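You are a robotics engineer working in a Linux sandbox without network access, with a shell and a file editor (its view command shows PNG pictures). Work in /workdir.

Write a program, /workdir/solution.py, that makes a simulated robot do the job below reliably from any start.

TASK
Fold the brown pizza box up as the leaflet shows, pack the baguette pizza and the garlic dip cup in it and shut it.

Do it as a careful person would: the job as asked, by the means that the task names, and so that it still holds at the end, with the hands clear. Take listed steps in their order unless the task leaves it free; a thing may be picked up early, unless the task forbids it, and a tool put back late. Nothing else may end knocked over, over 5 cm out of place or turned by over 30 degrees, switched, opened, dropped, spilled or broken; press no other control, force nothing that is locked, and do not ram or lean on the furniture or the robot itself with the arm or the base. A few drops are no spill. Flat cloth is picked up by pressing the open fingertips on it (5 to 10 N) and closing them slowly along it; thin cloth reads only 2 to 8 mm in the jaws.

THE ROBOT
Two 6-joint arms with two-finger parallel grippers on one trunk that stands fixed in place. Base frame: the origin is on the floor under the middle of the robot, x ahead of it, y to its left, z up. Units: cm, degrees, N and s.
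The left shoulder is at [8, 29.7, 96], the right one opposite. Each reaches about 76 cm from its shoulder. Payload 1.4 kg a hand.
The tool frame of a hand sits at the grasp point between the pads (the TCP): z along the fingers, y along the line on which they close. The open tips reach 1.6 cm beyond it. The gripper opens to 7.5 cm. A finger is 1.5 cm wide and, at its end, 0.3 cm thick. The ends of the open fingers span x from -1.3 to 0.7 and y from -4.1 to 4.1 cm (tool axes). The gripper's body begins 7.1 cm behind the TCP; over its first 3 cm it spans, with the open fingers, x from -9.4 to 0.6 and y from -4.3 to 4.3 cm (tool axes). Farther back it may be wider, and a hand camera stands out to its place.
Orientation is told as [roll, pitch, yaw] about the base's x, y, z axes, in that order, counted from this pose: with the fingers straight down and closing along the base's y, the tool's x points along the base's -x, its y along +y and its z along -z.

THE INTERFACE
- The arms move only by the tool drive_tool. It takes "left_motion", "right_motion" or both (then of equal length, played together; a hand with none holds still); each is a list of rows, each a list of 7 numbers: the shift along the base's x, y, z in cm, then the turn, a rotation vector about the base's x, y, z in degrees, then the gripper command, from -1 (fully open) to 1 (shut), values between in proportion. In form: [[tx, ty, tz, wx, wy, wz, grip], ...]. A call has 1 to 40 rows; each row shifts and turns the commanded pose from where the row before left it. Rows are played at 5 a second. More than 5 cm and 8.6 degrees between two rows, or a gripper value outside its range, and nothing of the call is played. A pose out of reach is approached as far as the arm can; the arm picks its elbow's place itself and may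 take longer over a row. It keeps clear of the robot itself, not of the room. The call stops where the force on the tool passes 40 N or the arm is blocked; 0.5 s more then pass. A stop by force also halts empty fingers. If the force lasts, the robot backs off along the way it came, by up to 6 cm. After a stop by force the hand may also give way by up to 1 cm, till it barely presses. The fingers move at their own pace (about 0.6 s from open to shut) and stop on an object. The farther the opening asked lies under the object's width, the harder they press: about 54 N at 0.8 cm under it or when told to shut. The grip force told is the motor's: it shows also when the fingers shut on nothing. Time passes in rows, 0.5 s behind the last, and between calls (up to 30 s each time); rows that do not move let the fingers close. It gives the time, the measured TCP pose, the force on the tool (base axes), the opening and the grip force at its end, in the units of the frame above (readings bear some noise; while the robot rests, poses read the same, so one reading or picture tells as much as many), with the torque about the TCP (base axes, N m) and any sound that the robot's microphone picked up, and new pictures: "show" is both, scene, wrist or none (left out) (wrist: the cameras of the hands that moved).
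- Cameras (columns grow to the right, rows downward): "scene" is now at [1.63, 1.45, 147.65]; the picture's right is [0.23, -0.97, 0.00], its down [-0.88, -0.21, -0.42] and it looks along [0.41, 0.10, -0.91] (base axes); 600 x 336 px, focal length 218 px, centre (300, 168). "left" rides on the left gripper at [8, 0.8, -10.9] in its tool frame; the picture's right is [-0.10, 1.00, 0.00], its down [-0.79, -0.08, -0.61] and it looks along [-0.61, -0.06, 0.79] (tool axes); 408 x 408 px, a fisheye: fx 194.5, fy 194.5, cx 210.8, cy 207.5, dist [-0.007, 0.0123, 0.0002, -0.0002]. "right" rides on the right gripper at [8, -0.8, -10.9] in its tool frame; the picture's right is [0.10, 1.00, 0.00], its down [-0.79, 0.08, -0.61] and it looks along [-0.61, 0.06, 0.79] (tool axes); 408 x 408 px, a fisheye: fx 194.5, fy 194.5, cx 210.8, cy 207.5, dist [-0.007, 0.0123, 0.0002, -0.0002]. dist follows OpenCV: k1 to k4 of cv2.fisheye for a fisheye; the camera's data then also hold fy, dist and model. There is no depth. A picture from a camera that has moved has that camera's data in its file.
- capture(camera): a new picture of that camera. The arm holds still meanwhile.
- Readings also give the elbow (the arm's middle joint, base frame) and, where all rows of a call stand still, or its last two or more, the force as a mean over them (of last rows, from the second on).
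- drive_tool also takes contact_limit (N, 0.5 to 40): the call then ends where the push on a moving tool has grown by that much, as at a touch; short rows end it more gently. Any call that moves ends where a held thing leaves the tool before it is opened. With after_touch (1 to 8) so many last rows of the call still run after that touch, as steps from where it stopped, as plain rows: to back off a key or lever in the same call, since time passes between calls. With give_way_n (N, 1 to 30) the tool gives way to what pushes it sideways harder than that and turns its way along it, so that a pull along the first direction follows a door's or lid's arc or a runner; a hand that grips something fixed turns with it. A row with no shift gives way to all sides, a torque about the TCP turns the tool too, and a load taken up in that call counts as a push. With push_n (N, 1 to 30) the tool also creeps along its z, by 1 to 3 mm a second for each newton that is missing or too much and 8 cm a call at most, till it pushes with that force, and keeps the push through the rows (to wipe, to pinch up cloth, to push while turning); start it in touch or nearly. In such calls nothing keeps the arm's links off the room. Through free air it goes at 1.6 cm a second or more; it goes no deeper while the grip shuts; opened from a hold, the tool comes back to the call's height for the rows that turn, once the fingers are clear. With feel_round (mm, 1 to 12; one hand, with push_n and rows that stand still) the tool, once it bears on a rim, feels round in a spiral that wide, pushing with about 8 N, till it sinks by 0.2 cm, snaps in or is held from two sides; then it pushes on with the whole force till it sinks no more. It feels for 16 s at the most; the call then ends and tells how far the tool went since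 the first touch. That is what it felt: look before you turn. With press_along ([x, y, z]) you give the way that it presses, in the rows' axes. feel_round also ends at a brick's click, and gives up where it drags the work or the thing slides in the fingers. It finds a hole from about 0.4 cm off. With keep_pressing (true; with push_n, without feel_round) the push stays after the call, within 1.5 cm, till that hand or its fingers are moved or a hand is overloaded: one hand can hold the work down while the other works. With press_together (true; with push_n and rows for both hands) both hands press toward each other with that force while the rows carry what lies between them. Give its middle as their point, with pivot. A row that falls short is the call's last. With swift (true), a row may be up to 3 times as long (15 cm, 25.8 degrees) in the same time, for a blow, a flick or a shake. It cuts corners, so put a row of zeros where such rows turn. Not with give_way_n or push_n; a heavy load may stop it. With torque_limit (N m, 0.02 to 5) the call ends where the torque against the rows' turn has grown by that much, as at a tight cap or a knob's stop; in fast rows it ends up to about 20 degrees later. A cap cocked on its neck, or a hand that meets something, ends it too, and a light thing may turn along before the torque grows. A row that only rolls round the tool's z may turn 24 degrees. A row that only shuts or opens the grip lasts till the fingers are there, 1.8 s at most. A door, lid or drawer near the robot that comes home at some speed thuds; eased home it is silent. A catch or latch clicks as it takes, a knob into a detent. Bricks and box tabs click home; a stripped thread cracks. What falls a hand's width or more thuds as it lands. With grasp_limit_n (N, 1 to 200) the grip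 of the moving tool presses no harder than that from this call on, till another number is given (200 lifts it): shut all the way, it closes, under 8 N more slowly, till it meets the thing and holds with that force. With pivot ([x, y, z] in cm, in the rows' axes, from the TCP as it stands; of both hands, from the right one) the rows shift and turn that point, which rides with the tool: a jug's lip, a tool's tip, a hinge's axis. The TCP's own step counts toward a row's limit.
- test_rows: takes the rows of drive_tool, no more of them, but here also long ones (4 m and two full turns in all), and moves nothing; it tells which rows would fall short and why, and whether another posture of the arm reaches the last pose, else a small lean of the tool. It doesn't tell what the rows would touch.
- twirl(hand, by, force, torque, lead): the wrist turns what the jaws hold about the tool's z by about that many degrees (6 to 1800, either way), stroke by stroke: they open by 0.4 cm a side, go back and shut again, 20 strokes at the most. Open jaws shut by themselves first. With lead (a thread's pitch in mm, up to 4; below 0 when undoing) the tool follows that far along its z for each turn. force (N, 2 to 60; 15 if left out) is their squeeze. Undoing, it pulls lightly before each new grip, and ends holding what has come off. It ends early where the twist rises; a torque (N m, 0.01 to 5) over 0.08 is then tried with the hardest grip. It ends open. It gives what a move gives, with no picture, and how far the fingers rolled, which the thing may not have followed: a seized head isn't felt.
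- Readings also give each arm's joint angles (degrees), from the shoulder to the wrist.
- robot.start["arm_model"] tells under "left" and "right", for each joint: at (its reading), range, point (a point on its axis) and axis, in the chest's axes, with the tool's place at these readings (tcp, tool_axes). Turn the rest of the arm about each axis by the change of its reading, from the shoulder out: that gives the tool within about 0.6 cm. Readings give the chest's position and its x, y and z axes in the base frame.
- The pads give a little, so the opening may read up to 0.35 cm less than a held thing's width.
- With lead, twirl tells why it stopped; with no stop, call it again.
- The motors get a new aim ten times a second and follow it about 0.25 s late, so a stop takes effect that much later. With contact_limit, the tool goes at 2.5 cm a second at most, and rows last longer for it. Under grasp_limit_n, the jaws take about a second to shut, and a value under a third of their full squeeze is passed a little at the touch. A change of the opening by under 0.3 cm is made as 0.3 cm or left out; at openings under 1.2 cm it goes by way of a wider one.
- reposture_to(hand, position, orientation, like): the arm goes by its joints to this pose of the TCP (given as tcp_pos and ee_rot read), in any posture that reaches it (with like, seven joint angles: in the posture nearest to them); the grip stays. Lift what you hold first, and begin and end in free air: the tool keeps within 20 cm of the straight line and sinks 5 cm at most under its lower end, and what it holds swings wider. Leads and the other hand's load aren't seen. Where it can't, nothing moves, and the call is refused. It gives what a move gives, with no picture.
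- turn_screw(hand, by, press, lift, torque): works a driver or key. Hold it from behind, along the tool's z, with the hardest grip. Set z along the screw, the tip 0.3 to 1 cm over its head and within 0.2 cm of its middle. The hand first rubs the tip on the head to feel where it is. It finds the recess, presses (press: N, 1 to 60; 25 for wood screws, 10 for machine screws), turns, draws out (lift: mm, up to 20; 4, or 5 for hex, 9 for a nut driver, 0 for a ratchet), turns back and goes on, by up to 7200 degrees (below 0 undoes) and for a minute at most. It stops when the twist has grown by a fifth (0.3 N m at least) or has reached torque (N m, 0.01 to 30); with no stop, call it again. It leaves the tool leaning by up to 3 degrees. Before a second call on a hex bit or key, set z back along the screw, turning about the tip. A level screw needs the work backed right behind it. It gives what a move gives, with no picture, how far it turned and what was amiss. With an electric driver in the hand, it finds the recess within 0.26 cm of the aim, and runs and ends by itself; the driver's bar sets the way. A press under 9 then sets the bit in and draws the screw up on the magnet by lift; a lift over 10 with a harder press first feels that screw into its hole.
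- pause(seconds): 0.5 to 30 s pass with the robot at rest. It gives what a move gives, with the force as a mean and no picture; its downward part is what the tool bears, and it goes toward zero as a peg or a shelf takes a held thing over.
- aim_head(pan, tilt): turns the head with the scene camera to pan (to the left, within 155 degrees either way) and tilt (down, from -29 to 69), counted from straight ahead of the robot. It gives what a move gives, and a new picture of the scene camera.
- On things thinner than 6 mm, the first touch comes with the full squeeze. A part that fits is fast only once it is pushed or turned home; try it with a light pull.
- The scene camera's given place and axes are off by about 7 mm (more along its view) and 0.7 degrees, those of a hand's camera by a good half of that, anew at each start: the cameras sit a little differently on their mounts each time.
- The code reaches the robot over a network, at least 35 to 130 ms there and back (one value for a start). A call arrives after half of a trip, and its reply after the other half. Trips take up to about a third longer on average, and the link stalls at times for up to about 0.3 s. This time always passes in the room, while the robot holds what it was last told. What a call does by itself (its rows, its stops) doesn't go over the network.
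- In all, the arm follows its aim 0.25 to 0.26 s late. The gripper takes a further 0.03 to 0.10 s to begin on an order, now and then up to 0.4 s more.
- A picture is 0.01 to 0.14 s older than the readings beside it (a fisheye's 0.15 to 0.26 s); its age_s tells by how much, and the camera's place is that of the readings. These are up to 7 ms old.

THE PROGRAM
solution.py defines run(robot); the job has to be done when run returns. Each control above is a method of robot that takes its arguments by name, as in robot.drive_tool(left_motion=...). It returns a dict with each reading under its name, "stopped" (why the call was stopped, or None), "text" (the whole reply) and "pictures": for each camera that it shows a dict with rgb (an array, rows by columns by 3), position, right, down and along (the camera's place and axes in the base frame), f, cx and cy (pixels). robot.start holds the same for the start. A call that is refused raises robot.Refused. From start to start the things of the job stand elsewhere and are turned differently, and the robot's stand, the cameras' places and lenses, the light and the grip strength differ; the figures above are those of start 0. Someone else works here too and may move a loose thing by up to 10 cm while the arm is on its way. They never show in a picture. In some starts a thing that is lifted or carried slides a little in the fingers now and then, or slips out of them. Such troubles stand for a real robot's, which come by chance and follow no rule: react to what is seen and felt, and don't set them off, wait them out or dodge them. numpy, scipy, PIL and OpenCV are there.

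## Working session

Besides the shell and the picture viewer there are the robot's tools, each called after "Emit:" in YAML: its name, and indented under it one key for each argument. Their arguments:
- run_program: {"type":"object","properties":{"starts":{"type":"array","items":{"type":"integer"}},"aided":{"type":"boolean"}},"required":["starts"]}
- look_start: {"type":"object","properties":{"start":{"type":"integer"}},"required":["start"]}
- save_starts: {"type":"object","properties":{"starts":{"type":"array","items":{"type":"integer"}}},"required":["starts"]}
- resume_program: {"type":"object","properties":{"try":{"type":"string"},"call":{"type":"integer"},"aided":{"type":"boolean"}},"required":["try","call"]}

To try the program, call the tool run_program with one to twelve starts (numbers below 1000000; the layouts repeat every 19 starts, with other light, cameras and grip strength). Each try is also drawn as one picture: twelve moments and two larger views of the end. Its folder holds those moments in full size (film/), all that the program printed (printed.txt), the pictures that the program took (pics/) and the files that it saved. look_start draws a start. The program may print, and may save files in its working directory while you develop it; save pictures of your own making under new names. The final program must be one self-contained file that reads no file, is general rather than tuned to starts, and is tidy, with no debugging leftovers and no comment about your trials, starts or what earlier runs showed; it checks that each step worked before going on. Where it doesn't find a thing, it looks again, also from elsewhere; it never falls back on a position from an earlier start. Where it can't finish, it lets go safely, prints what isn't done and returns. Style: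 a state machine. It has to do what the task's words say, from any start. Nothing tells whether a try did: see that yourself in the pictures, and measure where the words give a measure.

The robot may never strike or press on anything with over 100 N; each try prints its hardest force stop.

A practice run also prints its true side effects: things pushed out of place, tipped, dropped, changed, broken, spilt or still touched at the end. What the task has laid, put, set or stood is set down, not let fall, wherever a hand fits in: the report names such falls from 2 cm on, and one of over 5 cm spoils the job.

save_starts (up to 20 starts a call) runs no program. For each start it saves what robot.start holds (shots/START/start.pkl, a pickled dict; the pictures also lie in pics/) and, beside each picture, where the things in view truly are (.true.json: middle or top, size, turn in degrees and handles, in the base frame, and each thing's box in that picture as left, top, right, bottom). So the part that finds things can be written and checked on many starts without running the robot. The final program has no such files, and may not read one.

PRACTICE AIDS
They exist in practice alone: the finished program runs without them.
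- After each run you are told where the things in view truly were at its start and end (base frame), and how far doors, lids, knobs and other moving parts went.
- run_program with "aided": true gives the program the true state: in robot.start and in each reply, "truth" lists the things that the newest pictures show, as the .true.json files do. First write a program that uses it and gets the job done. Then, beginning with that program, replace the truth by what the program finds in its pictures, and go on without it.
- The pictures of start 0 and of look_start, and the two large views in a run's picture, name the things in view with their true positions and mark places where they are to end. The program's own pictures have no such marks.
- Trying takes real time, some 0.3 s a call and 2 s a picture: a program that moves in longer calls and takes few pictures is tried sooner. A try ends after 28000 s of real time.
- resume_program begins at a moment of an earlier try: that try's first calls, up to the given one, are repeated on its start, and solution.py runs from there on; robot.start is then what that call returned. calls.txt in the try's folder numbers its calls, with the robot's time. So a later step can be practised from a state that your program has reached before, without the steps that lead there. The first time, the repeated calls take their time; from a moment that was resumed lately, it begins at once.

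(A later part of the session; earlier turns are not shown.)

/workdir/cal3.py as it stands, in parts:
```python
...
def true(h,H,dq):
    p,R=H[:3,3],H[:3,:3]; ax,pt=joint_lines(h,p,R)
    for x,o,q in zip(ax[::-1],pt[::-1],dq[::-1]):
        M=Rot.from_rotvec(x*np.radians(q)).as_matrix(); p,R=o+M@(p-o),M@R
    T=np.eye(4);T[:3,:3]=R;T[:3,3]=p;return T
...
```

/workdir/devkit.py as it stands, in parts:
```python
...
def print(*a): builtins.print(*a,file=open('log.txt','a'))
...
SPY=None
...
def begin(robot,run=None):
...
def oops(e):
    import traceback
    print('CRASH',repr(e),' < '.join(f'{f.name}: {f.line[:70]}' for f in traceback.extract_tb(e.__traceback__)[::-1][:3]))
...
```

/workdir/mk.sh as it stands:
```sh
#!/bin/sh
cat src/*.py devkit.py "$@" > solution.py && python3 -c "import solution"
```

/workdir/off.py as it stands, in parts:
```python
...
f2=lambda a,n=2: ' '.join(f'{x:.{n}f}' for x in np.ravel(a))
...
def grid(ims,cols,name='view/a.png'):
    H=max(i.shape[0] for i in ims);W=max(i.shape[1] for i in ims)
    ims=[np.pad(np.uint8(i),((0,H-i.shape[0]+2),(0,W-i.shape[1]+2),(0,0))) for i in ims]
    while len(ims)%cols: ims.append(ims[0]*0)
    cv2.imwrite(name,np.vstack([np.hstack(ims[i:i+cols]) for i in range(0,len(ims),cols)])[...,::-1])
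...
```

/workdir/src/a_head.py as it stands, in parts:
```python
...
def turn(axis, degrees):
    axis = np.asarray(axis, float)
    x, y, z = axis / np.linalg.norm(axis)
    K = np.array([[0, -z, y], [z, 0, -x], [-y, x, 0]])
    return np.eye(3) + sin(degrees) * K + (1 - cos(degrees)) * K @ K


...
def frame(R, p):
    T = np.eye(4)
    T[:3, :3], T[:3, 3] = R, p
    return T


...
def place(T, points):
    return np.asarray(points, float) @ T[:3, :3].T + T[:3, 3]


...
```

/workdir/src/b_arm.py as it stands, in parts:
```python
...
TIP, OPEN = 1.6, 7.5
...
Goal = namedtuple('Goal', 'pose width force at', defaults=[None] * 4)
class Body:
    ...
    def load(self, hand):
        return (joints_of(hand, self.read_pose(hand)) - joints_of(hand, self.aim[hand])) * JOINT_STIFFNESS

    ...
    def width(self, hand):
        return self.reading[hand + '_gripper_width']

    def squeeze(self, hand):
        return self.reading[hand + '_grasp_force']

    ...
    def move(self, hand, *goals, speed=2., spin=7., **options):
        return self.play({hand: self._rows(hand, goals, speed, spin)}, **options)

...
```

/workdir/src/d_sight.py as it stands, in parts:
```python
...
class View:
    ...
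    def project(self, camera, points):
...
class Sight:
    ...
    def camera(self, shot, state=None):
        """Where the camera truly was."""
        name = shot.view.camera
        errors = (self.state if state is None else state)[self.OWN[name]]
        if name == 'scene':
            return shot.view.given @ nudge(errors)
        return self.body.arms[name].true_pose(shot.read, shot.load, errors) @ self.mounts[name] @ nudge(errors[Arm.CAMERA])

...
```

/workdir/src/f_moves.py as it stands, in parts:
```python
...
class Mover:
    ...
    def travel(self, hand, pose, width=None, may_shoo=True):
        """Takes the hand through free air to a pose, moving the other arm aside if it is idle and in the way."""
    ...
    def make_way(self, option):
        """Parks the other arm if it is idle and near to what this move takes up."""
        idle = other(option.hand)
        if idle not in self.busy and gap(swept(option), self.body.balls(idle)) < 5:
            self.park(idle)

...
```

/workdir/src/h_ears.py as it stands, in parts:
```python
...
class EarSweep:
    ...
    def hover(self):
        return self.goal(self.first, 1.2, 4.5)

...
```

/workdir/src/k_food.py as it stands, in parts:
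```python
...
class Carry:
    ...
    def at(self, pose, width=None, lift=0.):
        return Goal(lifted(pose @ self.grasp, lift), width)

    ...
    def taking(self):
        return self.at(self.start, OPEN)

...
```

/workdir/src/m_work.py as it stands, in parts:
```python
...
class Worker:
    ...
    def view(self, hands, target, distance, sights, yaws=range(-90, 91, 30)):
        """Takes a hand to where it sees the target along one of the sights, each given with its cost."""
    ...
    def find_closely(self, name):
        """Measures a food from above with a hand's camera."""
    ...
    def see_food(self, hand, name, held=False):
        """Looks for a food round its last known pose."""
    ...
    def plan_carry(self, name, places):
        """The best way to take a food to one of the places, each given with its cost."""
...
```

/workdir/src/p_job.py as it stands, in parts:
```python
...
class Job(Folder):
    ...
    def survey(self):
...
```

```bash
cd /workdir && grep -n "FOOD = " -B8 -A6 src/c_box.py | cut -c1-200; for d in runs/076_* runs/072_*; do echo -n "${d:5}: "; awk '/^CARRY/{n=$3} / held (left|right)/{ if (n=="baguette") printf "%s/%s(z%s) ", $4,$5,$12; } ' $d/log.txt; echo; done; grep -h "baguette" runs/076_start22/printed.txt | head -5
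```

```text
130-        return np.vstack([NOTHING] + [np.c_[place(pose, FOOD[name].balls[:, :3]), FOOD[name].balls[:, 3]]
131-                                      for name, pose in self.food.items() if name not in without])
132-
133-    def obstacles(self, without=()):
134-        return np.vstack([self.box_balls(without), self.food_balls(without), self.clutter])
135-
136-
137-Food = namedtuple('Food', 'length width height grip coloured balls')
138:FOOD = {'baguette': Food(15., 5.2, 2.6, 4.3, (1.9, 2.6), np.array([(x, y, 1.3, 1.5) for x in np.linspace(-6, 6, 9) for y in (-1.2, 1.2)])),
139-        'cup': Food(5.4, 5.4, 2.9, 4.8, (2.8, 2.9), np.array([(1.4 * cos(a), 1.4 * sin(a), 1.8, 1.5) for a in range(0, 360, 60)]))}
076_start19: 4.34/5.3(z75.3) 4.34/5.2(z76.6) 4.31/5.7(z75.3) 4.31/6.1(z75.6) 4.31/5.4(z76.7) 
076_start21: 4.31/5.5(z75.3) 4.31/5.4(z76.8) 4.49/3.3(z75.3) 4.49/3.6(z77.6) 
076_start22: 4.24/1.9(z75.3) 4.26/0.0(z75.3) 4.16/1.1(z75.3) 4.2/0.8(z75.3) 4.12/1.3(z75.3) 4.12/0.8(z80.3) 
076_start24: 4.32/5.9(z75.4) 4.32/6.3(z76.7) 4.32/5.8(z75.3) 4.32/6.4(z76.5) 
076_start26: 4.32/5.7(z75.3) 4.32/5.4(z76.7) 4.32/4.8(z75.3) 4.32/5.0(z76.5) 
076_start27: 4.26/5.3(z75.3) 4.26/5.4(z76.9) 
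076_start29: 4.28/4.1(z75.3) 4.28/4.0(z80.7) 
076_start32: 4.28/4.9(z75.3) 4.28/3.7(z77.0) 4.42/3.5(z75.3) 4.42/3.1(z78.8) 
076_start53: 4.33/5.6(z75.3) 4.29/5.7(z76.8) 4.48/3.6(z75.3) 4.48/3.8(z77.4) 
076_start54: 4.26/5.9(z75.3) 4.26/5.8(z76.6) 4.38/3.8(z75.3) 4.12/0.0(z75.3) 4.29/5.6(z75.3) 4.29/4.7(z76.8) 
076_start55: 4.34/4.8(z75.3) 4.34/4.4(z76.9) 4.3/5.0(z75.3) 4.3/4.8(z79.8) 
076_start56: 4.32/4.8(z75.3) 4.32/4.9(z80.1) 
072_start12: 4.48/4.4(z75.3) 4.48/4.1(z76.2) 4.37/4.6(z75.3) 4.37/5.1(z76.8) 4.43/4.7(z75.3) 4.43/4.9(z76.9) 
072_start19: 4.34/4.0(z75.3) 4.34/5.0(z76.5) 
072_start21: 4.3/5.7(z75.3) 4.3/5.9(z76.9) 4.28/6.0(z75.3) 4.28/5.8(z76.6) 
072_start22: 
072_start24: 4.32/6.4(z75.3) 4.32/6.1(z76.3) 
072_start25: 4.34/5.3(z75.3) 4.34/4.7(z76.4) 4.31/5.3(z75.3) 4.31/5.1(z76.8) 4.31/5.5(z75.3) 4.31/5.9(z77.4) 
072_start26: 4.32/5.0(z75.3) 4.32/4.6(z76.7) 4.32/5.1(z75.3) 4.32/5.1(z76.4) 
072_start27: 
072_start29: 
072_start30: 4.48/1.1(z75.3) 4.33/6.5(z75.3) 4.33/6.6(z76.3) 
072_start32: 4.28/4.5(z75.3) 4.28/4.4(z76.9) 
072_start4: 4.43/3.4(z75.3) 4.41/3.0(z76.8) 4.21/5.5(z75.3) 4.21/5.1(z76.4) 
```

```bash
cd /workdir && python3 - <<'E'
import json,glob
for k in (0,3,22,41,16,54,5,24):
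    for f in glob.glob(f'shots/{k}/pics/*scene*.true.json'):
        t=json.load(open(f))
        if isinstance(t,dict): t=t.get('things',t)
        for a in t:
            if 'baguette' in a['name'] or 'cup' in a['name']: print(k,{x:a[x] for x in a if x in('name','size','centre')})
E
sed -n 742,746p runs/076_start22/calls.txt | cut -c1-400;  sed -n 783,788p runs/076_start22/calls.txt | cut -c1-400
```

```text
0 {'name': 'baguette pizza', 'centre': [43.1, -3.2, 75.3], 'size': [15.0, 5.2, 2.6]}
0 {'name': 'garlic dip cup', 'centre': [61.0, 14.1, 75.4], 'size': [5.4, 5.4, 2.9]}
3 {'name': 'baguette pizza', 'centre': [29.3, -15.7, 75.3], 'size': [15.0, 5.2, 2.6]}
3 {'name': 'garlic dip cup', 'centre': [60.7, -15.1, 75.4], 'size': [5.4, 5.4, 2.9]}
22 {'name': 'baguette pizza', 'centre': [29.3, -15.7, 75.3], 'size': [15.0, 5.2, 2.6]}
22 {'name': 'garlic dip cup', 'centre': [60.7, -15.1, 75.4], 'size': [5.4, 5.4, 2.9]}
41 {'name': 'baguette pizza', 'centre': [29.3, -15.7, 75.3], 'size': [15.0, 5.2, 2.6]}
41 {'name': 'garlic dip cup', 'centre': [60.7, -15.1, 75.4], 'size': [5.4, 5.4, 2.9]}
16 {'name': 'baguette pizza', 'centre': [49.3, -10.5, 75.3], 'size': [15.0, 5.2, 2.6]}
16 {'name': 'garlic dip cup', 'centre': [52.3, -1.1, 75.4], 'size': [5.4, 5.4, 2.9]}
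54 {'name': 'baguette pizza', 'centre': [49.3, -10.5, 75.3], 'size': [15.0, 5.2, 2.6]}
54 {'name': 'garlic dip cup', 'centre': [52.3, -1.1, 75.4], 'size': [5.4, 5.4, 2.9]}
5 {'name': 'baguette pizza', 'centre': [43.9, -8.4, 75.3], 'size': [15.0, 5.2, 2.6]}
5 {'name': 'garlic dip cup', 'centre': [64.3, -4.7, 75.4], 'size': [5.4, 5.4, 2.9]}
24 {'name': 'baguette pizza', 'centre': [43.9, -8.3, 75.3], 'size': [15.0, 5.2, 2.6]}
24 {'name': 'garlic dip cup', 'centre': [64.3, -4.7, 75.4], 'size': [5.4, 5.4, 2.9]}
742 1913.5 s drive_tool
743 1915.1 s drive_tool
744 1918.3 s drive_tool
745 1927.0 s drive_tool
746 1927.8 s drive_tool
783 2048.6 s drive_tool
784 2050.2 s drive_tool
785 2054.7 s drive_tool
786 2061.1 s drive_tool
787 2062.9 s drive_tool
788 2064.3 s drive_tool
```

```bash
cd /workdir && for d in runs/076_*; do echo -n "${d:5}: "; awk '/^CARRY/{n=$3} / held (left|right)/{ if (n=="cup") printf "%s %s/%s ", substr($3,1,1),$4,$5; } ' $d/log.txt; echo; done; cat src/e_bench.py | sed -n 60,116p; cat > t.py <<'E'
exec(open('off.py').read())
ims=[]
for f in ['076_start22/shot_0741','076_start22/shot_0756','076_start22/shot_0782','076_start22/shot_0793']:
    S,sh,d=load(f'runs/{f}.pkl'); im=d['pic']['rgb'].copy(); t=d['T']['baguette pizza']; P=frame(turn(Z,t['yaw']),[*t['centre'][:2],74])
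    im=cv2.resize(im,None,fx=1.5,fy=1.5)
    for z,c in ((0,(0,0,255)),(2.6,(0,255,0))):
        pts=np.array([(x,y,z) for x in np.linspace(-7.5,7.5,16) for y in (-2.6,2.6)]+[(x,y,z) for x in (-7.5,7.5) for y in np.linspace(-2.6,2.6,6)])
        for p in sh.view.project(S.camera(sh),place(P,pts)+[-.3,.6,0]): cv2.circle(im,tuple(np.int32((p+.5)*1.5)),1,c,-1)
    ims.append(im); print(f2(S.camera(sh)[:3,3],1),f2(S.body.arms['left'].errors,1))
grid(ims,2)
E
python3 t.py
```

```text
076_start19: l 5.04/7.1 l 5.04/7.0 
076_start21: r 5.08/7.2 r 5.12/5.2 
076_start22: r 5.09/6.2 r 5.09/6.7 l 5.07/7.0 l 5.07/7.1 
076_start24: r 5.06/7.4 r 5.06/6.9 
076_start26: l 5.04/7.2 l 5.04/6.8 
076_start27: r 5.18/3.6 r 5.18/3.5 
076_start29: r 5.16/3.7 r 5.16/3.0 
076_start32: r 5.17/4.3 r 5.17/3.0 
076_start53: r 5.05/7.8 r 5.05/6.8 r 5.09/7.6 r 5.09/7.3 
076_start54: r 5.05/7.4 r 5.05/7.5 l 5.13/6.9 l 5.13/7.4 
076_start55: r 5.17/3.1 r 5.19/4.2 
076_start56: l 5.16/3.7 l 5.16/3.7 
        low, high = spot - food.length / 2 - 3, spot + food.length / 2 + 3
    filled = cv2.filter2D(top.of(colour), -1, np.maximum(food_template(food, yaw, cell, slant), 0))[tuple(best)]
    if near is not None:
        before = atan(near[1, 0], near[0, 0])
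        yaw = before + ((yaw - before + 90) % 180 - 90) * (food.length > food.width)
    return frame(turn(Z, yaw), [*spot, foot]) if filled > .5 and scores.max() > .55 else None


def first_line(steps, usable, start, default):
    """Going down the rows from `start`, the first one along which a brightness step runs."""
    strength = np.array([np.percentile(row[ok], 40) if ok.sum() > 25 else 0 for row, ok in zip(abs(steps), usable)])
    for row in range(start, 2, -1):
        if strength[row] > max(.012, 5 * np.median(abs(steps[usable]))):
            return row - 3 + np.argmax(strength[row - 3:row + 1])
    return max(default, 0)


def fence(points, eye, standing):
    """Spots along the rectangle round these points whose near or right side fits them best."""
    R = min((turn(Z, yaw)[:2, :2] for yaw in range(-30, 31, 2)), key=lambda R: min((points @ R).mean(0) - (points @ R).min(0)))
    points, eye = points @ R, eye @ R
    if standing:  # its upper parts only seem to lie far behind its foot
        depth = .65 * points[:, :1].min() + .35 * points[:, :1]
        points = eye + (points - eye) * (depth - eye[0]) / (points[:, :1] - eye[0])
    (x0, y0), (x1, y1) = points.min(0), points.max(0) + [10 * standing, 0]
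    return np.array([point for point, _ in _along_rim([(x0, y0), (x1, y0), (x1, y1), (x0, y1)], 3, 0)]) @ R.T


def map_bench(sight, shot):
    """Finds the table's front and right edges, and puts spheres round the other things on it."""
    scene, view, cell = sight.scene, shot.view, .5
    top = TopView(sight, shot, scene.table, (14, -50), (88, 80), cell)
    x, y = top.points[..., 0], top.points[..., 1]
    on_box = cv2.dilate(np.uint8(panel_at(place(inverse(scene.box), top.points)) >= 0), np.ones((9, 9)))
    bare = (on_box == 0) & ~top.hidden(shot.hiding, 1) & (top.of(view.inside) > .9)
    for ball in scene.food_balls():
        bare &= np.hypot(x - ball[0] - .7, y - ball[1]) > ball[3] + 3.2
    light = blur(top.of(view.light), .8)
    rightmost = min([scene.box[1, 3] - 12] + [pose[1, 3] - 1 for pose in scene.food.values()])
    row, column = np.int32(([scene.box[0, 3] - 4, rightmost] - top.low) / cell)
    right = first_line(np.gradient(light, axis=1).T, (bare & (x > x[row, 0]) & (x < 75)).T, column, column - 4)
    front = first_line(np.gradient(light, axis=0), bare & (y > y[0, right]) & (y < 60), row, row - 14)
    scene.front_edge, scene.right_edge = top.spot(front, right)

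    bare &= (x > scene.front_edge + 5) & (y > scene.right_edge + 3)
    marks, printed = bare & (top.of(view.busy) > .05), bare & (top.of(view.card) > .6)
    count, things = cv2.connectedComponents(cv2.dilate(np.uint8(marks), np.ones((25, 25))))
    balls = [NOTHING]
    for k in range(1, count):
        if (marks & (things == k)).sum() * cell ** 2 > 20:
            # The leaflet has brown drawings, stands at the back and leans away.
            standing = (printed & (things == k)).sum() * cell ** 2 > 20 and np.percentile(x[marks & (things == k)], 10) > 48
            spots = fence(top.points[marks & (things == k)][:, :2], top.camera[:2, 3], standing)
            for height in np.arange(1, 28 if standing else 5, 3.):
                balls.append(np.c_[spots + [.45 * height * standing, 0], np.tile([scene.table + height, 2.5], (len(spots), 1))])
    scene.clutter = np.vstack(balls)
    scene.clutter = scene.clutter[scene.clutter[:, 0] < 80]
38.4 -15.4 92.9 0.3 0.8 0.0 0.6 1.2 1.6 -0.2 -0.8 -0.0 0.0 0.1 0.0 0.4 0.0 0.3 -0.4 0.1 -0.1 -1.0 0.0 -0.0 -0.0 -0.1 0.0 0.0
23.4 -6.0 92.7 0.3 0.8 0.1 0.6 1.2 1.6 -0.2 -0.8 -0.0 0.0 0.1 0.0 0.4 0.0 0.3 -0.4 0.1 -0.1 -1.0 0.1 -0.0 0.0 0.1 0.2 -0.2
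23.5 -6.3 92.7 0.3 0.8 0.1 0.6 1.2 1.6 -0.2 -0.8 -0.0 0.0 0.1 0.0 0.4 0.0 0.3 -0.4 0.1 -0.1 -1.0 0.1 -0.0 0.1 0.1 0.2 -0.2
37.8 19.3 99.8 0.3 0.8 0.1 0.6 1.2 1.6 -0.2 -0.8 -0.0 0.0 0.1 0.0 0.4 0.0 0.3 -0.4 0.2 -0.1 -1.0 0.1 0.1 0.1 -0.2 0.0 -0.3
```

View /workdir/view/a.png

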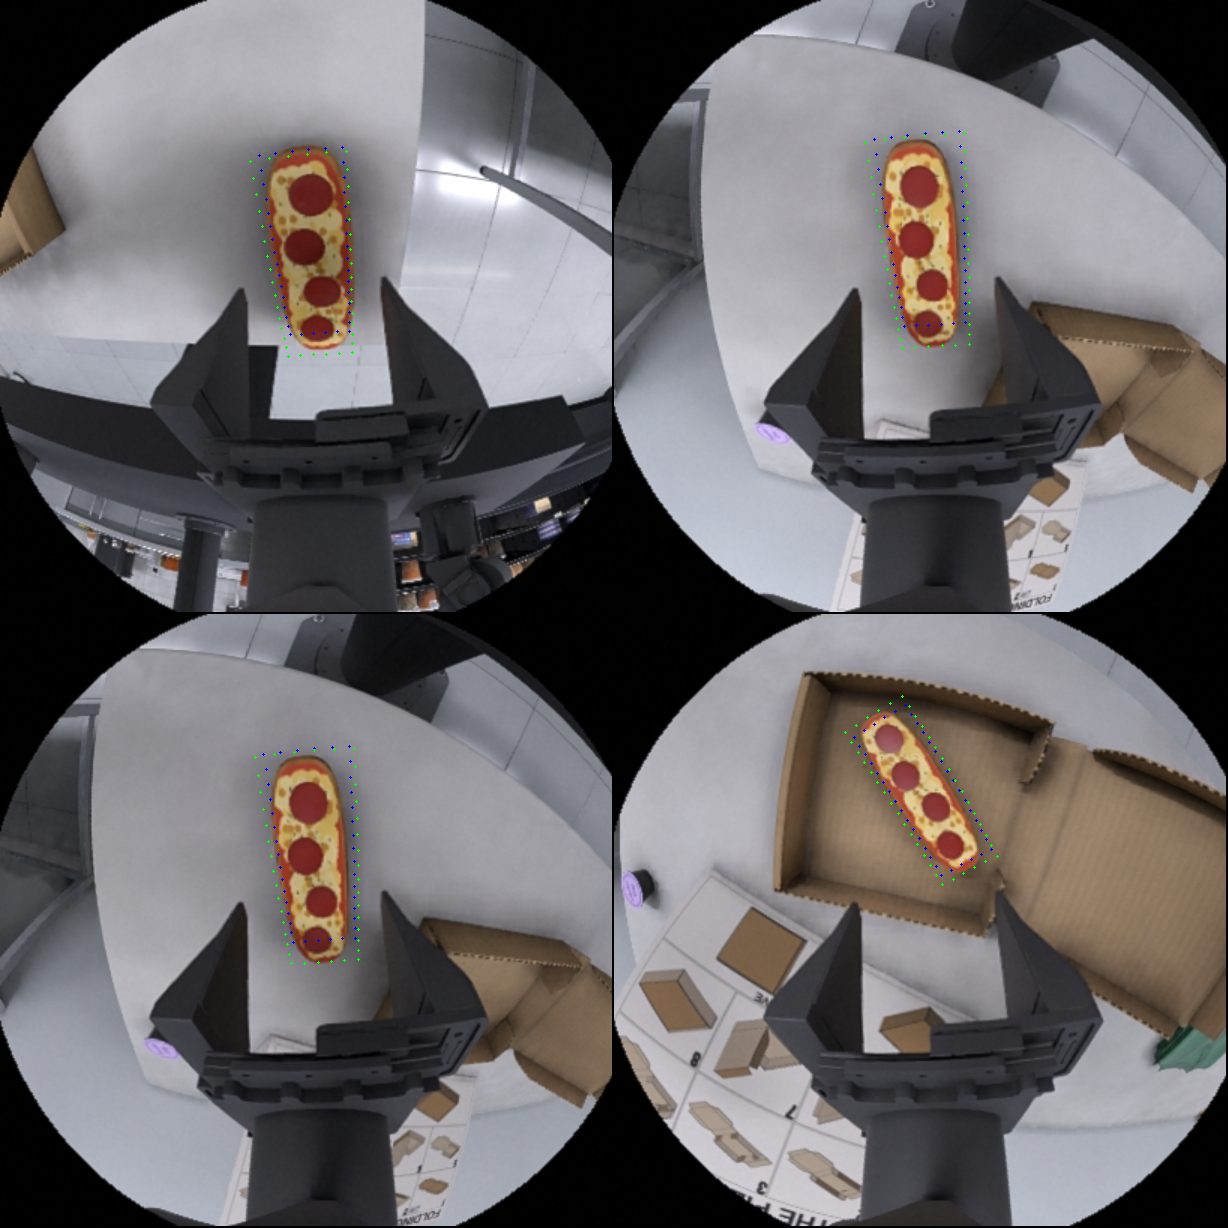

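```bash
cd /workdir
cp x.py old/x_roll.py; cat > x.py <<'E'
VERBOSE=False; KEEP=False
def run(robot):
    job,st=begin(robot); b=job.body
    try:
        job.step='survey'; job.survey(); name='baguette'
        pose=job.find_closely(name)
        option=job.plan_carry(name,[(pose,0)]); hand,c=option.hand,option.move
        job.mover.make_way(option); job.mover.travel(hand,c.hover().pose,OPEN)
        c.start=job.see_food(hand,name)
        b.move(hand,c.hover(),c.at(c.start,OPEN,2.5)); b.move(hand,c.taking(),speed=.8,wait=1)
        ws=lambda: f'{b.width(hand)}/{b.squeeze(hand)}'
        for w,lim in ((4.6,3),(4.6,4),(4.5,3),(4.5,4)):
            out=[]
            for k in range(4):
                b.move(hand,Goal(width=w),wait=9,grasp_limit_n=lim); out.append(ws())
                if k==3:
                    b.move(hand,c.at(c.start,lift=1.5),speed=1.5,wait=2); out.append('up '+ws()+' z'+str(SPY.T['baguette pizza']['centre'][2]))
                    b.move(hand,c.at(c.start),speed=.8,wait=2)
                b.move(hand,Goal(width=OPEN),wait=3)
            print('G',hand[0],w,lim,' '.join(out))
        out=[]
        b.move(hand,Goal(width=5.6),wait=3,grasp_limit_n=200)
        for w in (5.25,4.9,4.55,4.2,3.85,3.5):
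            b.move(hand,Goal(width=w),wait=4); out.append(f'{w}:'+ws())
        print('G steps',' '.join(out))
        b.move(hand,Goal(width=OPEN),wait=3); b.move(hand,c.hover())
    except Exception as e: oops(e)
E
./mk.sh x.py
```

```text
(no output)
```

Emit:
run_program:
  starts: [22,41,24,54,30,21]
  aided: true

```text
start 22: the program ran to its end; ended at 198 s after 80 calls; force stops 0; side effects: baguette pizza broken; picture: runs/077_start22/film.png
truly, at the start (base frame, cm): brown pizza box middle [36.3, 5.9, 74.1], turned -15.0 degrees; baguette pizza middle [29.3, -15.7, 75.3], turned -175.0 degrees; brown pizza box inside top [36.3, 6.0, 74.3], turned -15.0 degrees; garlic dip cup middle [60.7, -15.1, 75.4], turned -156.0 degrees; brown pizza box left side middle [25.4, 8.7, 74.1], turned to 0.0 degrees (shut 90.0, open 0.0); brown pizza box back wall middle [39.2, 17.2, 74.1], turned to -0.0 degrees (shut 90.0, open 0.0); brown pizza box front wall middle [33.3, -5.5, 74.1], turned to -0.0 degrees (shut 90.0, open 0.0); brown pizza box left back ear middle [28.4, 20.0, 74.1], turned to 0.0 degrees (shut 90.0, open 0.0); brown pizza box left front ear middle [22.4, -2.9, 74.1], turned to -0.0 degrees (shut 90.0, open 0.0); brown pizza box right side middle [47.1, 3.0, 74.1], turned to 0.0 degrees (shut 90.0, open 0.0); brown pizza box wall top middle [32.7, -7.9, 74.1], turned to 0.0 degrees (shut 90.0, open 0.0); brown pizza box inner wall middle [32.1, -10.3, 74.1], turned to 0.0 degrees (shut 90.0, open 0.0); brown pizza box right back ear middle [50.0, 14.3, 74.1], turned to 0.0 degrees (shut 90.0, open 0.0); brown pizza box right front ear middle [44.1, -8.5, 74.1], turned to -0.0 degrees (shut 90.0, open 0.0); brown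 pizza box lid middle [42.1, 28.0, 74.1], turned to 0.0 degrees (shut 90.0, open 0.0); brown pizza box left lid wing middle [32.2, 30.9, 74.1], turned to 0.0 degrees (shut 90.0, open 0.0)
truly, at the end (base frame, cm): brown pizza box middle [36.4, 6.7, 74.2], turned -15.0 degrees; baguette pizza middle [29.0, -15.5, 75.3], turned -175.0 degrees; brown pizza box inside top [36.4, 6.9, 74.3], turned -15.0 degrees; garlic dip cup middle [60.7, -15.1, 75.4], turned -156.0 degrees; brown pizza box inner wall middle [32.0, -9.3, 74.2], turned to -0.0 degrees (shut 90.0, open 0.0); brown pizza box wall top middle [32.7, -7.0, 74.2], turned to 0.0 degrees (shut 90.0, open 0.0); brown pizza box front wall middle [33.3, -4.6, 74.2], turned to -0.0 degrees (shut 90.0, open 0.0); brown pizza box left front ear middle [22.5, -1.8, 74.2], turned to -0.0 degrees (shut 90.0, open 0.0); brown pizza box right front ear middle [44.1, -7.7, 74.2], turned to 0.0 degrees (shut 90.0, open 0.0); brown pizza box left side middle [25.6, 9.7, 74.2], turned to -0.0 degrees (shut 90.0, open 0.0); brown pizza box right side middle [47.2, 3.8, 74.2], turned to -0.0 degrees (shut 90.0, open 0.0); brown pizza box back wall middle [39.5, 18.1, 74.2], turned to -0.0 degrees (shut 90.0, open 0.0); brown pizza box left back ear middle [28.7, 20.9, 74.2], turned to 0.0 degrees (shut 90.0, open 0.0); brown pizza box right back ear middle [50.3, 15.1, 74.2], turned to 0.0 degrees (shut 90.0, open 0.0)
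truly, parts that move: brown pizza box left side turns from 90 (shut) to 0 (open) degrees: 0 at the start, 0 to 0 on the way, -0 at the end; brown pizza box back wall turns from 90 (shut) to 0 (open) degrees: -0 at the start, -0 to -0 on the way, -0 at the end; brown pizza box front wall turns from 90 (shut) to 0 (open) degrees: -0 at the start, -0 to -0 on the way, -0 at the end; brown pizza box left back ear turns from 90 (shut) to 0 (open) degrees: 0 at the start, 0 to 0 on the way, 0 at the end; brown pizza box left front ear turns from 90 (shut) to 0 (open) degrees: -0 at the start, -0 to -0 on the way, -0 at the end; brown pizza box right side turns from 90 (shut) to 0 (open) degrees: 0 at the start, 0 to 0 on the way, -0 at the end; brown pizza box wall top turns from 90 (shut) to 0 (open) degrees: 0 at the start, 0 to 0 on the way, 0 at the end; brown pizza box inner wall turns from 90 (shut) to 0 (open) degrees: 0 at the start, 0 to 0 on the way, -0 at the end

start 41: the program ran to its end; ended at 194 s after 80 calls; force stops 0; side effects: baguette pizza broken; picture: runs/077_start41/film.png
truly, at the start (base frame, cm): brown pizza box middle [36.3, 5.9, 74.1], turned -15.0 degrees; baguette pizza middle [29.3, -15.7, 75.3], turned -175.0 degrees; brown pizza box inside top [36.3, 6.0, 74.3], turned -15.0 degrees; garlic dip cup middle [60.7, -15.1, 75.4], turned -156.0 degrees; brown pizza box left side middle [25.4, 8.7, 74.1], turned to 0.0 degrees (shut 90.0, open 0.0); brown pizza box inner wall middle [32.1, -10.2, 74.1], turned to 0.0 degrees (shut 90.0, open 0.0); brown pizza box left front ear middle [22.4, -2.8, 74.1], turned to -0.0 degrees (shut 90.0, open 0.0); brown pizza box wall top middle [32.7, -7.9, 74.1], turned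 to 0.0 degrees (shut 90.0, open 0.0); brown pizza box front wall middle [33.3, -5.5, 74.1], turned to -0.0 degrees (shut 90.0, open 0.0); brown pizza box left back ear middle [28.4, 20.0, 74.1], turned to 0.0 degrees (shut 90.0, open 0.0); brown pizza box right front ear middle [44.1, -8.5, 74.1], turned to -0.0 degrees (shut 90.0, open 0.0); brown pizza box back wall middle [39.2, 17.2, 74.1], turned to -0.0 degrees (shut 90.0, open 0.0); brown pizza box right side middle [47.1, 3.0, 74.1], turned to 0.0 degrees (shut 90.0, open 0.0); brown pizza box right back ear middle [50.0, 14.3, 74.1], turned to 0.0 degrees (shut 90.0, open 0.0); brown pizza box left lid wing middle [32.2, 30.9, 74.1], turned to 0.0 degrees (shut 90.0, open 0.0); brown pizza box lid middle [42.1, 28.1, 74.1], turned to 0.0 degrees (shut 90.0, open 0.0)
truly, at the end (base frame, cm): brown pizza box middle [36.3, 6.5, 74.2], turned -15.0 degrees; baguette pizza middle [29.2, -15.7, 75.3], turned -174.0 degrees; brown pizza box inside top [36.4, 6.6, 74.3], turned -15.0 degrees; garlic dip cup middle [60.7, -15.1, 75.4], turned -156.0 degrees; brown pizza box inner wall middle [32.0, -9.6, 74.2], turned to 0.0 degrees (shut 90.0, open 0.0); brown pizza box wall top middle [32.6, -7.3, 74.2], turned to 0.0 degrees (shut 90.0, open 0.0); brown pizza box front wall middle [33.3, -4.9, 74.2], turned to -0.0 degrees (shut 90.0, open 0.0); brown pizza box left front ear middle [22.4, -2.2, 74.2], turned to 0.0 degrees (shut 90.0, open 0.0); brown pizza box right front ear middle [44.1, -8.0, 74.2], turned to 0.0 degrees (shut 90.0, open 0.0); brown pizza box left side middle [25.5, 9.4, 74.2], turned to -0.0 degrees (shut 90.0, open 0.0); brown pizza box right side middle [47.2, 3.5, 74.2], turned to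 -0.0 degrees (shut 90.0, open 0.0); brown pizza box back wall middle [39.4, 17.8, 74.2], turned to -0.0 degrees (shut 90.0, open 0.0); brown pizza box left back ear middle [28.6, 20.6, 74.2], turned to 0.0 degrees (shut 90.0, open 0.0); brown pizza box right back ear middle [50.2, 14.8, 74.2], turned to 0.0 degrees (shut 90.0, open 0.0)
truly, parts that move: brown pizza box left side turns from 90 (shut) to 0 (open) degrees: 0 at the start, 0 to 0 on the way, -0 at the end; brown pizza box inner wall turns from 90 (shut) to 0 (open) degrees: 0 at the start, 0 to 0 on the way, 0 at the end; brown pizza box left front ear turns from 90 (shut) to 0 (open) degrees: -0 at the start, -0 to -0 on the way, 0 at the end; brown pizza box wall top turns from 90 (shut) to 0 (open) degrees: 0 at the start, 0 to 0 on the way, 0 at the end; brown pizza box front wall turns from 90 (shut) to 0 (open) degrees: -0 at the start, -0 to -0 on the way, -0 at the end; brown pizza box left back ear turns from 90 (shut) to 0 (open) degrees: 0 at the start, 0 to 0 on the way, 0 at the end; brown pizza box right front ear turns from 90 (shut) to 0 (open) degrees: -0 at the start, -0 to -0 on the way, 0 at the end; brown pizza box back wall turns from 90 (shut) to 0 (open) degrees: -0 at the start, -0 to -0 on the way, -0 at the end

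start 24: the program ran to its end; ended at 174 s after 78 calls; force stops 0; side effects: baguette pizza broken; picture: runs/077_start24/film.png
truly, at the start (base frame, cm): brown pizza box middle [47.3, 13.4, 74.1], turned -17.0 degrees; baguette pizza middle [43.9, -8.3, 75.3], turned 144.0 degrees; brown pizza box inside top [47.4, 13.5, 74.3], turned -17.0 degrees; garlic dip cup middle [64.3, -4.7, 75.4], turned 177.0 degrees; brown pizza box left side middle [36.6, 16.6, 74.1], turned to 0.0 degrees (shut 90.0, open 0.0); brown pizza box left front ear middle [33.1, 5.2, 74.1], turned to 0.0 degrees (shut 90.0, open 0.0); brown pizza box left back ear middle [40.0, 27.8, 74.1], turned to 0.0 degrees (shut 90.0, open 0.0); brown pizza box front wall middle [43.9, 2.1, 74.1], turned to -0.0 degrees (shut 90.0, open 0.0); brown pizza box wall top middle [43.2, -0.2, 74.1], turned to -0.0 degrees (shut 90.0, open 0.0); brown pizza box inner wall middle [42.5, -2.6, 74.1], turned to -0.0 degrees (shut 90.0, open 0.0); brown pizza box back wall middle [50.7, 24.6, 74.1], turned to -0.0 degrees (shut 90.0, open 0.0); brown pizza box left lid wing middle [44.2, 38.6, 74.1], turned to 0.0 degrees (shut 90.0, open 0.0); brown pizza box right side middle [58.1, 10.1, 74.1], turned to 0.0 degrees (shut 90.0, open 0.0); brown pizza box right front ear middle [54.6, -1.3, 74.1], turned to -0.0 degrees (shut 90.0, open 0.0); brown pizza box lid middle [54.0, 35.3, 74.1], turned to 0.0 degrees (shut 90.0, open 0.0); brown pizza box right back ear middle [61.4, 21.3, 74.1], turned to 0.0 degrees (shut 90.0, open 0.0)
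truly, at the end (base frame, cm): brown pizza box middle [47.8, 14.3, 74.2], turned -16.0 degrees; baguette pizza middle [44.1, -8.5, 75.3], turned 143.0 degrees; brown pizza box inside top [47.8, 14.5, 74.3], turned -16.0 degrees; garlic dip cup middle [64.3, -4.7, 75.4], turned 177.0 degrees; brown pizza box inner wall middle [43.3, -1.7, 74.2], turned to 0.0 degrees (shut 90.0, open 0.0); brown pizza box wall top middle [43.9, 0.6, 74.2], turned to -0.0 degrees (shut 90.0, open 0.0); brown pizza box front wall middle [44.6, 3.0, 74.2], turned to 0.0 degrees (shut 90.0, open 0.0); brown pizza box right front ear middle [55.3, -0.2, 74.2], turned to 0.0 degrees (shut 90.0, open 0.0); brown pizza box left front ear middle [33.8, 5.9, 74.2], turned to 0.0 degrees (shut 90.0, open 0.0); brown pizza box right side middle [58.6, 11.2, 74.2], turned to 0.0 degrees (shut 90.0, open 0.0); brown pizza box left side middle [37.0, 17.4, 74.1], turned to -0.0 degrees (shut 90.0, open 0.0); brown pizza box back wall middle [51.0, 25.6, 74.1], turned to -0.0 degrees (shut 90.0, open 0.0); brown pizza box right back ear middle [61.7, 22.5, 74.2], turned to 0.0 degrees (shut 90.0, open 0.0); brown pizza box left back ear middle [40.2, 28.6, 74.2], turned to 0.0 degrees (shut 90.0, open 0.0); brown pizza box left lid wing middle [44.3, 39.4, 74.2], turned to 0.0 degrees (shut 90.0, open 0.0); brown pizza box lid middle [54.1, 36.4, 74.1], turned to 0.0 degrees (shut 90.0, open 0.0)
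truly, parts that move: brown pizza box left side turns from 90 (shut) to 0 (open) degrees: 0 at the start, 0 to 0 on the way, -0 at the end; brown pizza box left front ear turns from 90 (shut) to 0 (open) degrees: 0 at the start, 0 to 0 on the way, 0 at the end; brown pizza box left back ear turns from 90 (shut) to 0 (open) degrees: 0 at the start, 0 to 0 on the way, 0 at the end; brown pizza box front wall turns from 90 (shut) to 0 (open) degrees: -0 at the start, -0 to -0 on the way, 0 at the end; brown pizza box wall top turns from 90 (shut) to 0 (open) degrees: -0 at the start, -0 to -0 on the way, -0 at the end; brown pizza box inner wall turns from 90 (shut) to 0 (open) degrees: -0 at the start, -0 to -0 on the way, 0 at the end; brown pizza box back wall turns from 90 (shut) to 0 (open) degrees: -0 at the start, -0 to -0 on the way, -0 at the end; brown pizza box left lid wing turns from 90 (shut) to 0 (open) degrees: 0 at the start, 0 to 0 on the way, 0 at the end

start 54: the program ran to its end; ended at 180 s after 78 calls; force stops 0; side effects: baguette pizza broken; picture: runs/077_start54/film.png
truly, at the start (base frame, cm): brown pizza box middle [45.1, 22.0, 74.1], turned 18.0 degrees; baguette pizza middle [49.3, -10.5, 75.3], turned 20.0 degrees; brown pizza box inside top [45.1, 22.2, 74.3], turned 18.0 degrees; garlic dip cup middle [52.3, -1.1, 75.4], turned 179.0 degrees; brown pizza box left side middle [34.5, 18.6, 74.1], turned to 0.0 degrees (shut 90.0, open 0.0); brown pizza box left back ear middle [30.9, 29.7, 74.1], turned to 0.0 degrees (shut 90.0, open 0.0); brown pizza box back wall middle [41.5, 33.2, 74.1], turned to -0.0 degrees (shut 90.0, open 0.0); brown pizza box left front ear middle [38.2, 7.2, 74.1], turned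 to -0.0 degrees (shut 90.0, open 0.0); brown pizza box left lid wing middle [28.2, 40.9, 74.1], turned to 0.0 degrees (shut 90.0, open 0.0); brown pizza box lid middle [38.0, 43.8, 74.1], turned to 0.0 degrees (shut 90.0, open 0.0); brown pizza box front wall middle [48.8, 10.9, 74.1], turned to -0.0 degrees (shut 90.0, open 0.0); brown pizza box wall top middle [49.6, 8.5, 74.1], turned to 0.0 degrees (shut 90.0, open 0.0); brown pizza box right side middle [55.8, 25.5, 74.1], turned to 0.0 degrees (shut 90.0, open 0.0); brown pizza box right back ear middle [52.2, 36.6, 74.1], turned to 0.0 degrees (shut 90.0, open 0.0); brown pizza box inner wall middle [50.3, 6.2, 74.1], turned to 0.0 degrees (shut 90.0, open 0.0); brown pizza box right lid wing middle [47.7, 47.3, 74.1], turned to 0.0 degrees (shut 90.0, open 0.0)
truly, at the end (base frame, cm): brown pizza box middle [45.1, 22.0, 74.1], turned 18.0 degrees; baguette pizza middle [49.7, -10.2, 75.3], turned 19.0 degrees; brown pizza box inside top [45.1, 22.2, 74.3], turned 18.0 degrees; garlic dip cup middle [52.3, -1.1, 75.4], turned 179.0 degrees; brown pizza box inner wall middle [50.3, 6.2, 74.1], turned to 0.0 degrees (shut 90.0, open 0.0); brown pizza box wall top middle [49.6, 8.5, 74.1], turned to 0.0 degrees (shut 90.0, open 0.0); brown pizza box left front ear middle [38.2, 7.2, 74.1], turned to -0.0 degrees (shut 90.0, open 0.0); brown pizza box front wall middle [48.8, 10.9, 74.1], turned to -0.0 degrees (shut 90.0, open 0.0); brown pizza box right front ear middle [59.5, 14.2, 74.1], turned to -0.0 degrees (shut 90.0, open 0.0); brown pizza box left lid wing middle [28.2, 40.9, 74.1], turned to 0.0 degrees (shut 90.0, open 0.0); brown pizza box lid flap middle [34.7, 54.1, 74.1], turned to 0.0 degrees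 (shut 90.0, open 0.0); brown pizza box left side middle [34.5, 18.6, 74.1], turned to 0.0 degrees (shut 90.0, open 0.0); brown pizza box lid middle [38.0, 43.8, 74.1], turned to 0.0 degrees (shut 90.0, open 0.0); brown pizza box left back ear middle [30.9, 29.7, 74.1], turned to 0.0 degrees (shut 90.0, open 0.0); brown pizza box right side middle [55.8, 25.5, 74.1], turned to 0.0 degrees (shut 90.0, open 0.0); brown pizza box right lid wing middle [47.7, 47.3, 74.1], turned to 0.0 degrees (shut 90.0, open 0.0)
truly, parts that move: brown pizza box left side turns from 90 (shut) to 0 (open) degrees: 0 at the start, 0 to 0 on the way, 0 at the end; brown pizza box left back ear turns from 90 (shut) to 0 (open) degrees: 0 at the start, 0 to 0 on the way, 0 at the end; brown pizza box back wall turns from 90 (shut) to 0 (open) degrees: -0 at the start, -0 to -0 on the way, -0 at the end; brown pizza box left front ear turns from 90 (shut) to 0 (open) degrees: -0 at the start, -0 to -0 on the way, -0 at the end; brown pizza box left lid wing turns from 90 (shut) to 0 (open) degrees: 0 at the start, 0 to 0 on the way, 0 at the end; brown pizza box lid turns from 90 (shut) to 0 (open) degrees: 0 at the start, 0 to 0 on the way, 0 at the end; brown pizza box front wall turns from 90 (shut) to 0 (open) degrees: -0 at the start, -0 to -0 on the way, -0 at the end; brown pizza box wall top turns from 90 (shut) to 0 (open) degrees: 0 at the start, 0 to 0 on the way, 0 at the end

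start 30: the program ran to its end; ended at 166 s after 78 calls; force stops 0; side effects: baguette pizza broken; picture: runs/077_start30/film.png
truly, at the start (base frame, cm): brown pizza box middle [39.0, 11.8, 74.1], turned -16.0 degrees; baguette pizza middle [40.6, -14.3, 75.3], turned 107.0 degrees; brown pizza box inside top [39.1, 12.0, 74.3], turned -16.0 degrees; garlic dip cup middle [65.2, -0.2, 75.4], turned -2.0 degrees; brown pizza box left side middle [28.2, 14.9, 74.1], turned to 0.0 degrees (shut 90.0, open 0.0); brown pizza box left back ear middle [31.5, 26.1, 74.1], turned to 0.0 degrees (shut 90.0, open 0.0); brown pizza box left front ear middle [25.0, 3.4, 74.1], turned to -0.0 degrees (shut 90.0, open 0.0); brown pizza box back wall middle [42.2, 23.1, 74.1], turned to -0.0 degrees (shut 90.0, open 0.0); brown pizza box front wall middle [35.8, 0.6, 74.1], turned to -0.0 degrees (shut 90.0, open 0.0); brown pizza box left lid wing middle [35.5, 37.0, 74.1], turned to 0.0 degrees (shut 90.0, open 0.0); brown pizza box wall top middle [35.1, -1.8, 74.1], turned to 0.0 degrees (shut 90.0, open 0.0); brown pizza box inner wall middle [34.5, -4.2, 74.1], turned to 0.0 degrees (shut 90.0, open 0.0); brown pizza box lid middle [45.3, 33.9, 74.1], turned to 0.0 degrees (shut 90.0, open 0.0); brown pizza box right side middle [49.8, 8.8, 74.1], turned to 0.0 degrees (shut 90.0, open 0.0); brown pizza box right back ear middle [53.0, 20.0, 74.1], turned to 0.0 degrees (shut 90.0, open 0.0); brown pizza box right front ear middle [46.5, -2.7, 74.1], turned to -0.0 degrees (shut 90.0, open 0.0)
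truly, at the end (base frame, cm): brown pizza box middle [39.0, 11.8, 74.1], turned -16.0 degrees; baguette pizza middle [40.2, -14.4, 75.3], turned 106.0 degrees; brown pizza box inside top [39.1, 12.0, 74.3], turned -16.0 degrees; garlic dip cup middle [65.2, -0.2, 75.4], turned -2.0 degrees; brown pizza box inner wall middle [34.5, -4.2, 74.1], turned to 0.0 degrees (shut 90.0, open 0.0); brown pizza box right front ear middle [46.5, -2.7, 74.1], turned to -0.0 degrees (shut 90.0, open 0.0); brown pizza box wall top middle [35.1, -1.8, 74.1], turned to 0.0 degrees (shut 90.0, open 0.0); brown pizza box front wall middle [35.8, 0.6, 74.1], turned to -0.0 degrees (shut 90.0, open 0.0); brown pizza box left front ear middle [25.0, 3.4, 74.1], turned to -0.0 degrees (shut 90.0, open 0.0); brown pizza box right side middle [49.8, 8.8, 74.1], turned to 0.0 degrees (shut 90.0, open 0.0); brown pizza box left side middle [28.2, 14.9, 74.1], turned to 0.0 degrees (shut 90.0, open 0.0); brown pizza box left lid wing middle [35.5, 37.0, 74.1], turned to 0.0 degrees (shut 90.0, open 0.0); brown pizza box right back ear middle [53.0, 20.0, 74.1], turned to 0.0 degrees (shut 90.0, open 0.0); brown pizza box back wall middle [42.2, 23.1, 74.1], turned to -0.0 degrees (shut 90.0, open 0.0); brown pizza box left back ear middle [31.5, 26.1, 74.1], turned to 0.0 degrees (shut 90.0, open 0.0); brown pizza box lid flap middle [48.3, 44.2, 74.1], turned to 0.0 degrees (shut 90.0, open 0.0)
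truly, parts that move: brown pizza box left side turns from 90 (shut) to 0 (open) degrees: 0 at the start, 0 to 0 on the way, 0 at the end; brown pizza box left back ear turns from 90 (shut) to 0 (open) degrees: 0 at the start, 0 to 0 on the way, 0 at the end; brown pizza box left front ear turns from 90 (shut) to 0 (open) degrees: -0 at the start, -0 to -0 on the way, -0 at the end; brown pizza box back wall turns from 90 (shut) to 0 (open) degrees: -0 at the start, -0 to -0 on the way, -0 at the end; brown pizza box front wall turns from 90 (shut) to 0 (open) degrees: -0 at the start, -0 to -0 on the way, -0 at the end; brown pizza box left lid wing turns from 90 (shut) to 0 (open) degrees: 0 at the start, 0 to 0 on the way, 0 at the end; brown pizza box wall top turns from 90 (shut) to 0 (open) degrees: 0 at the start, 0 to 0 on the way, 0 at the end; brown pizza box inner wall turns from 90 (shut) to 0 (open) degrees: 0 at the start, 0 to 0 on the way, 0 at the end

start 21: the program ran to its end; ended at 186 s after 79 calls; force stops 0; side effects: baguette pizza broken; picture: runs/077_start21/film.png
truly, at the start (base frame, cm): brown pizza box middle [39.1, 21.7, 74.1], turned 15.0 degrees; baguette pizza middle [30.0, -1.8, 75.3], turned -38.0 degrees; brown pizza box inside top [39.1, 21.8, 74.3], turned 15.0 degrees; garlic dip cup middle [57.3, -10.7, 75.4], turned -122.0 degrees; brown pizza box left side middle [28.3, 18.8, 74.1], turned to 0.0 degrees (shut 90.0, open 0.0); brown pizza box back wall middle [36.2, 33.0, 74.1], turned to -0.0 degrees (shut 90.0, open 0.0); brown pizza box left back ear middle [25.4, 30.1, 74.1], turned to 0.0 degrees (shut 90.0, open 0.0); brown pizza box right side middle [50.0, 24.5, 74.1], turned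 to 0.0 degrees (shut 90.0, open 0.0); brown pizza box front wall middle [42.1, 10.3, 74.1], turned to -0.0 degrees (shut 90.0, open 0.0); brown pizza box right back ear middle [47.0, 35.8, 74.1], turned to 0.0 degrees (shut 90.0, open 0.0); brown pizza box left front ear middle [31.3, 7.3, 74.1], turned to -0.0 degrees (shut 90.0, open 0.0); brown pizza box wall top middle [42.8, 7.9, 74.1], turned to 0.0 degrees (shut 90.0, open 0.0); brown pizza box inner wall middle [43.4, 5.6, 74.1], turned to 0.0 degrees (shut 90.0, open 0.0); brown pizza box lid middle [33.3, 43.8, 74.1], turned to 0.0 degrees (shut 90.0, open 0.0); brown pizza box right front ear middle [53.0, 13.0, 74.1], turned to -0.0 degrees (shut 90.0, open 0.0); brown pizza box left lid wing middle [23.3, 41.5, 74.1], turned to 0.0 degrees (shut 90.0, open 0.0)
truly, at the end (base frame, cm): brown pizza box middle [39.1, 21.7, 74.1], turned 15.0 degrees; baguette pizza middle [30.4, -2.0, 75.3], turned -38.0 degrees; brown pizza box inside top [39.1, 21.8, 74.3], turned 15.0 degrees; garlic dip cup middle [57.3, -10.7, 75.4], turned -122.0 degrees; brown pizza box left front ear middle [31.3, 7.3, 74.1], turned to -0.0 degrees (shut 90.0, open 0.0); brown pizza box inner wall middle [43.4, 5.6, 74.1], turned to 0.0 degrees (shut 90.0, open 0.0); brown pizza box wall top middle [42.8, 7.9, 74.1], turned to 0.0 degrees (shut 90.0, open 0.0); brown pizza box front wall middle [42.1, 10.3, 74.1], turned to -0.0 degrees (shut 90.0, open 0.0); brown pizza box left side middle [28.3, 18.8, 74.1], turned to 0.0 degrees (shut 90.0, open 0.0); brown pizza box right front ear middle [53.0, 13.0, 74.1], turned to -0.0 degrees (shut 90.0, open 0.0); brown pizza box right side middle [50.0, 24.5, 74.1], turned to 0.0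 degrees (shut 90.0, open 0.0); brown pizza box left lid wing middle [23.3, 41.5, 74.1], turned to 0.0 degrees (shut 90.0, open 0.0)
truly, parts that move: brown pizza box left side turns from 90 (shut) to 0 (open) degrees: 0 at the start, 0 to 0 on the way, 0 at the end; brown pizza box back wall turns from 90 (shut) to 0 (open) degrees: -0 at the start, -0 to -0 on the way, -0 at the end; brown pizza box left back ear turns from 90 (shut) to 0 (open) degrees: 0 at the start, 0 to 0 on the way, 0 at the end; brown pizza box right side turns from 90 (shut) to 0 (open) degrees: 0 at the start, 0 to 0 on the way, 0 at the end; brown pizza box front wall turns from 90 (shut) to 0 (open) degrees: -0 at the start, -0 to -0 on the way, -0 at the end; brown pizza box right back ear turns from 90 (shut) to 0 (open) degrees: 0 at the start, 0 to 0 on the way, 0 at the end; brown pizza box left front ear turns from 90 (shut) to 0 (open) degrees: -0 at the start, -0 to -0 on the way, -0 at the end; brown pizza box wall top turns from 90 (shut) to 0 (open) degrees: 0 at the start, 0 to 0 on the way, 0 at the end
```

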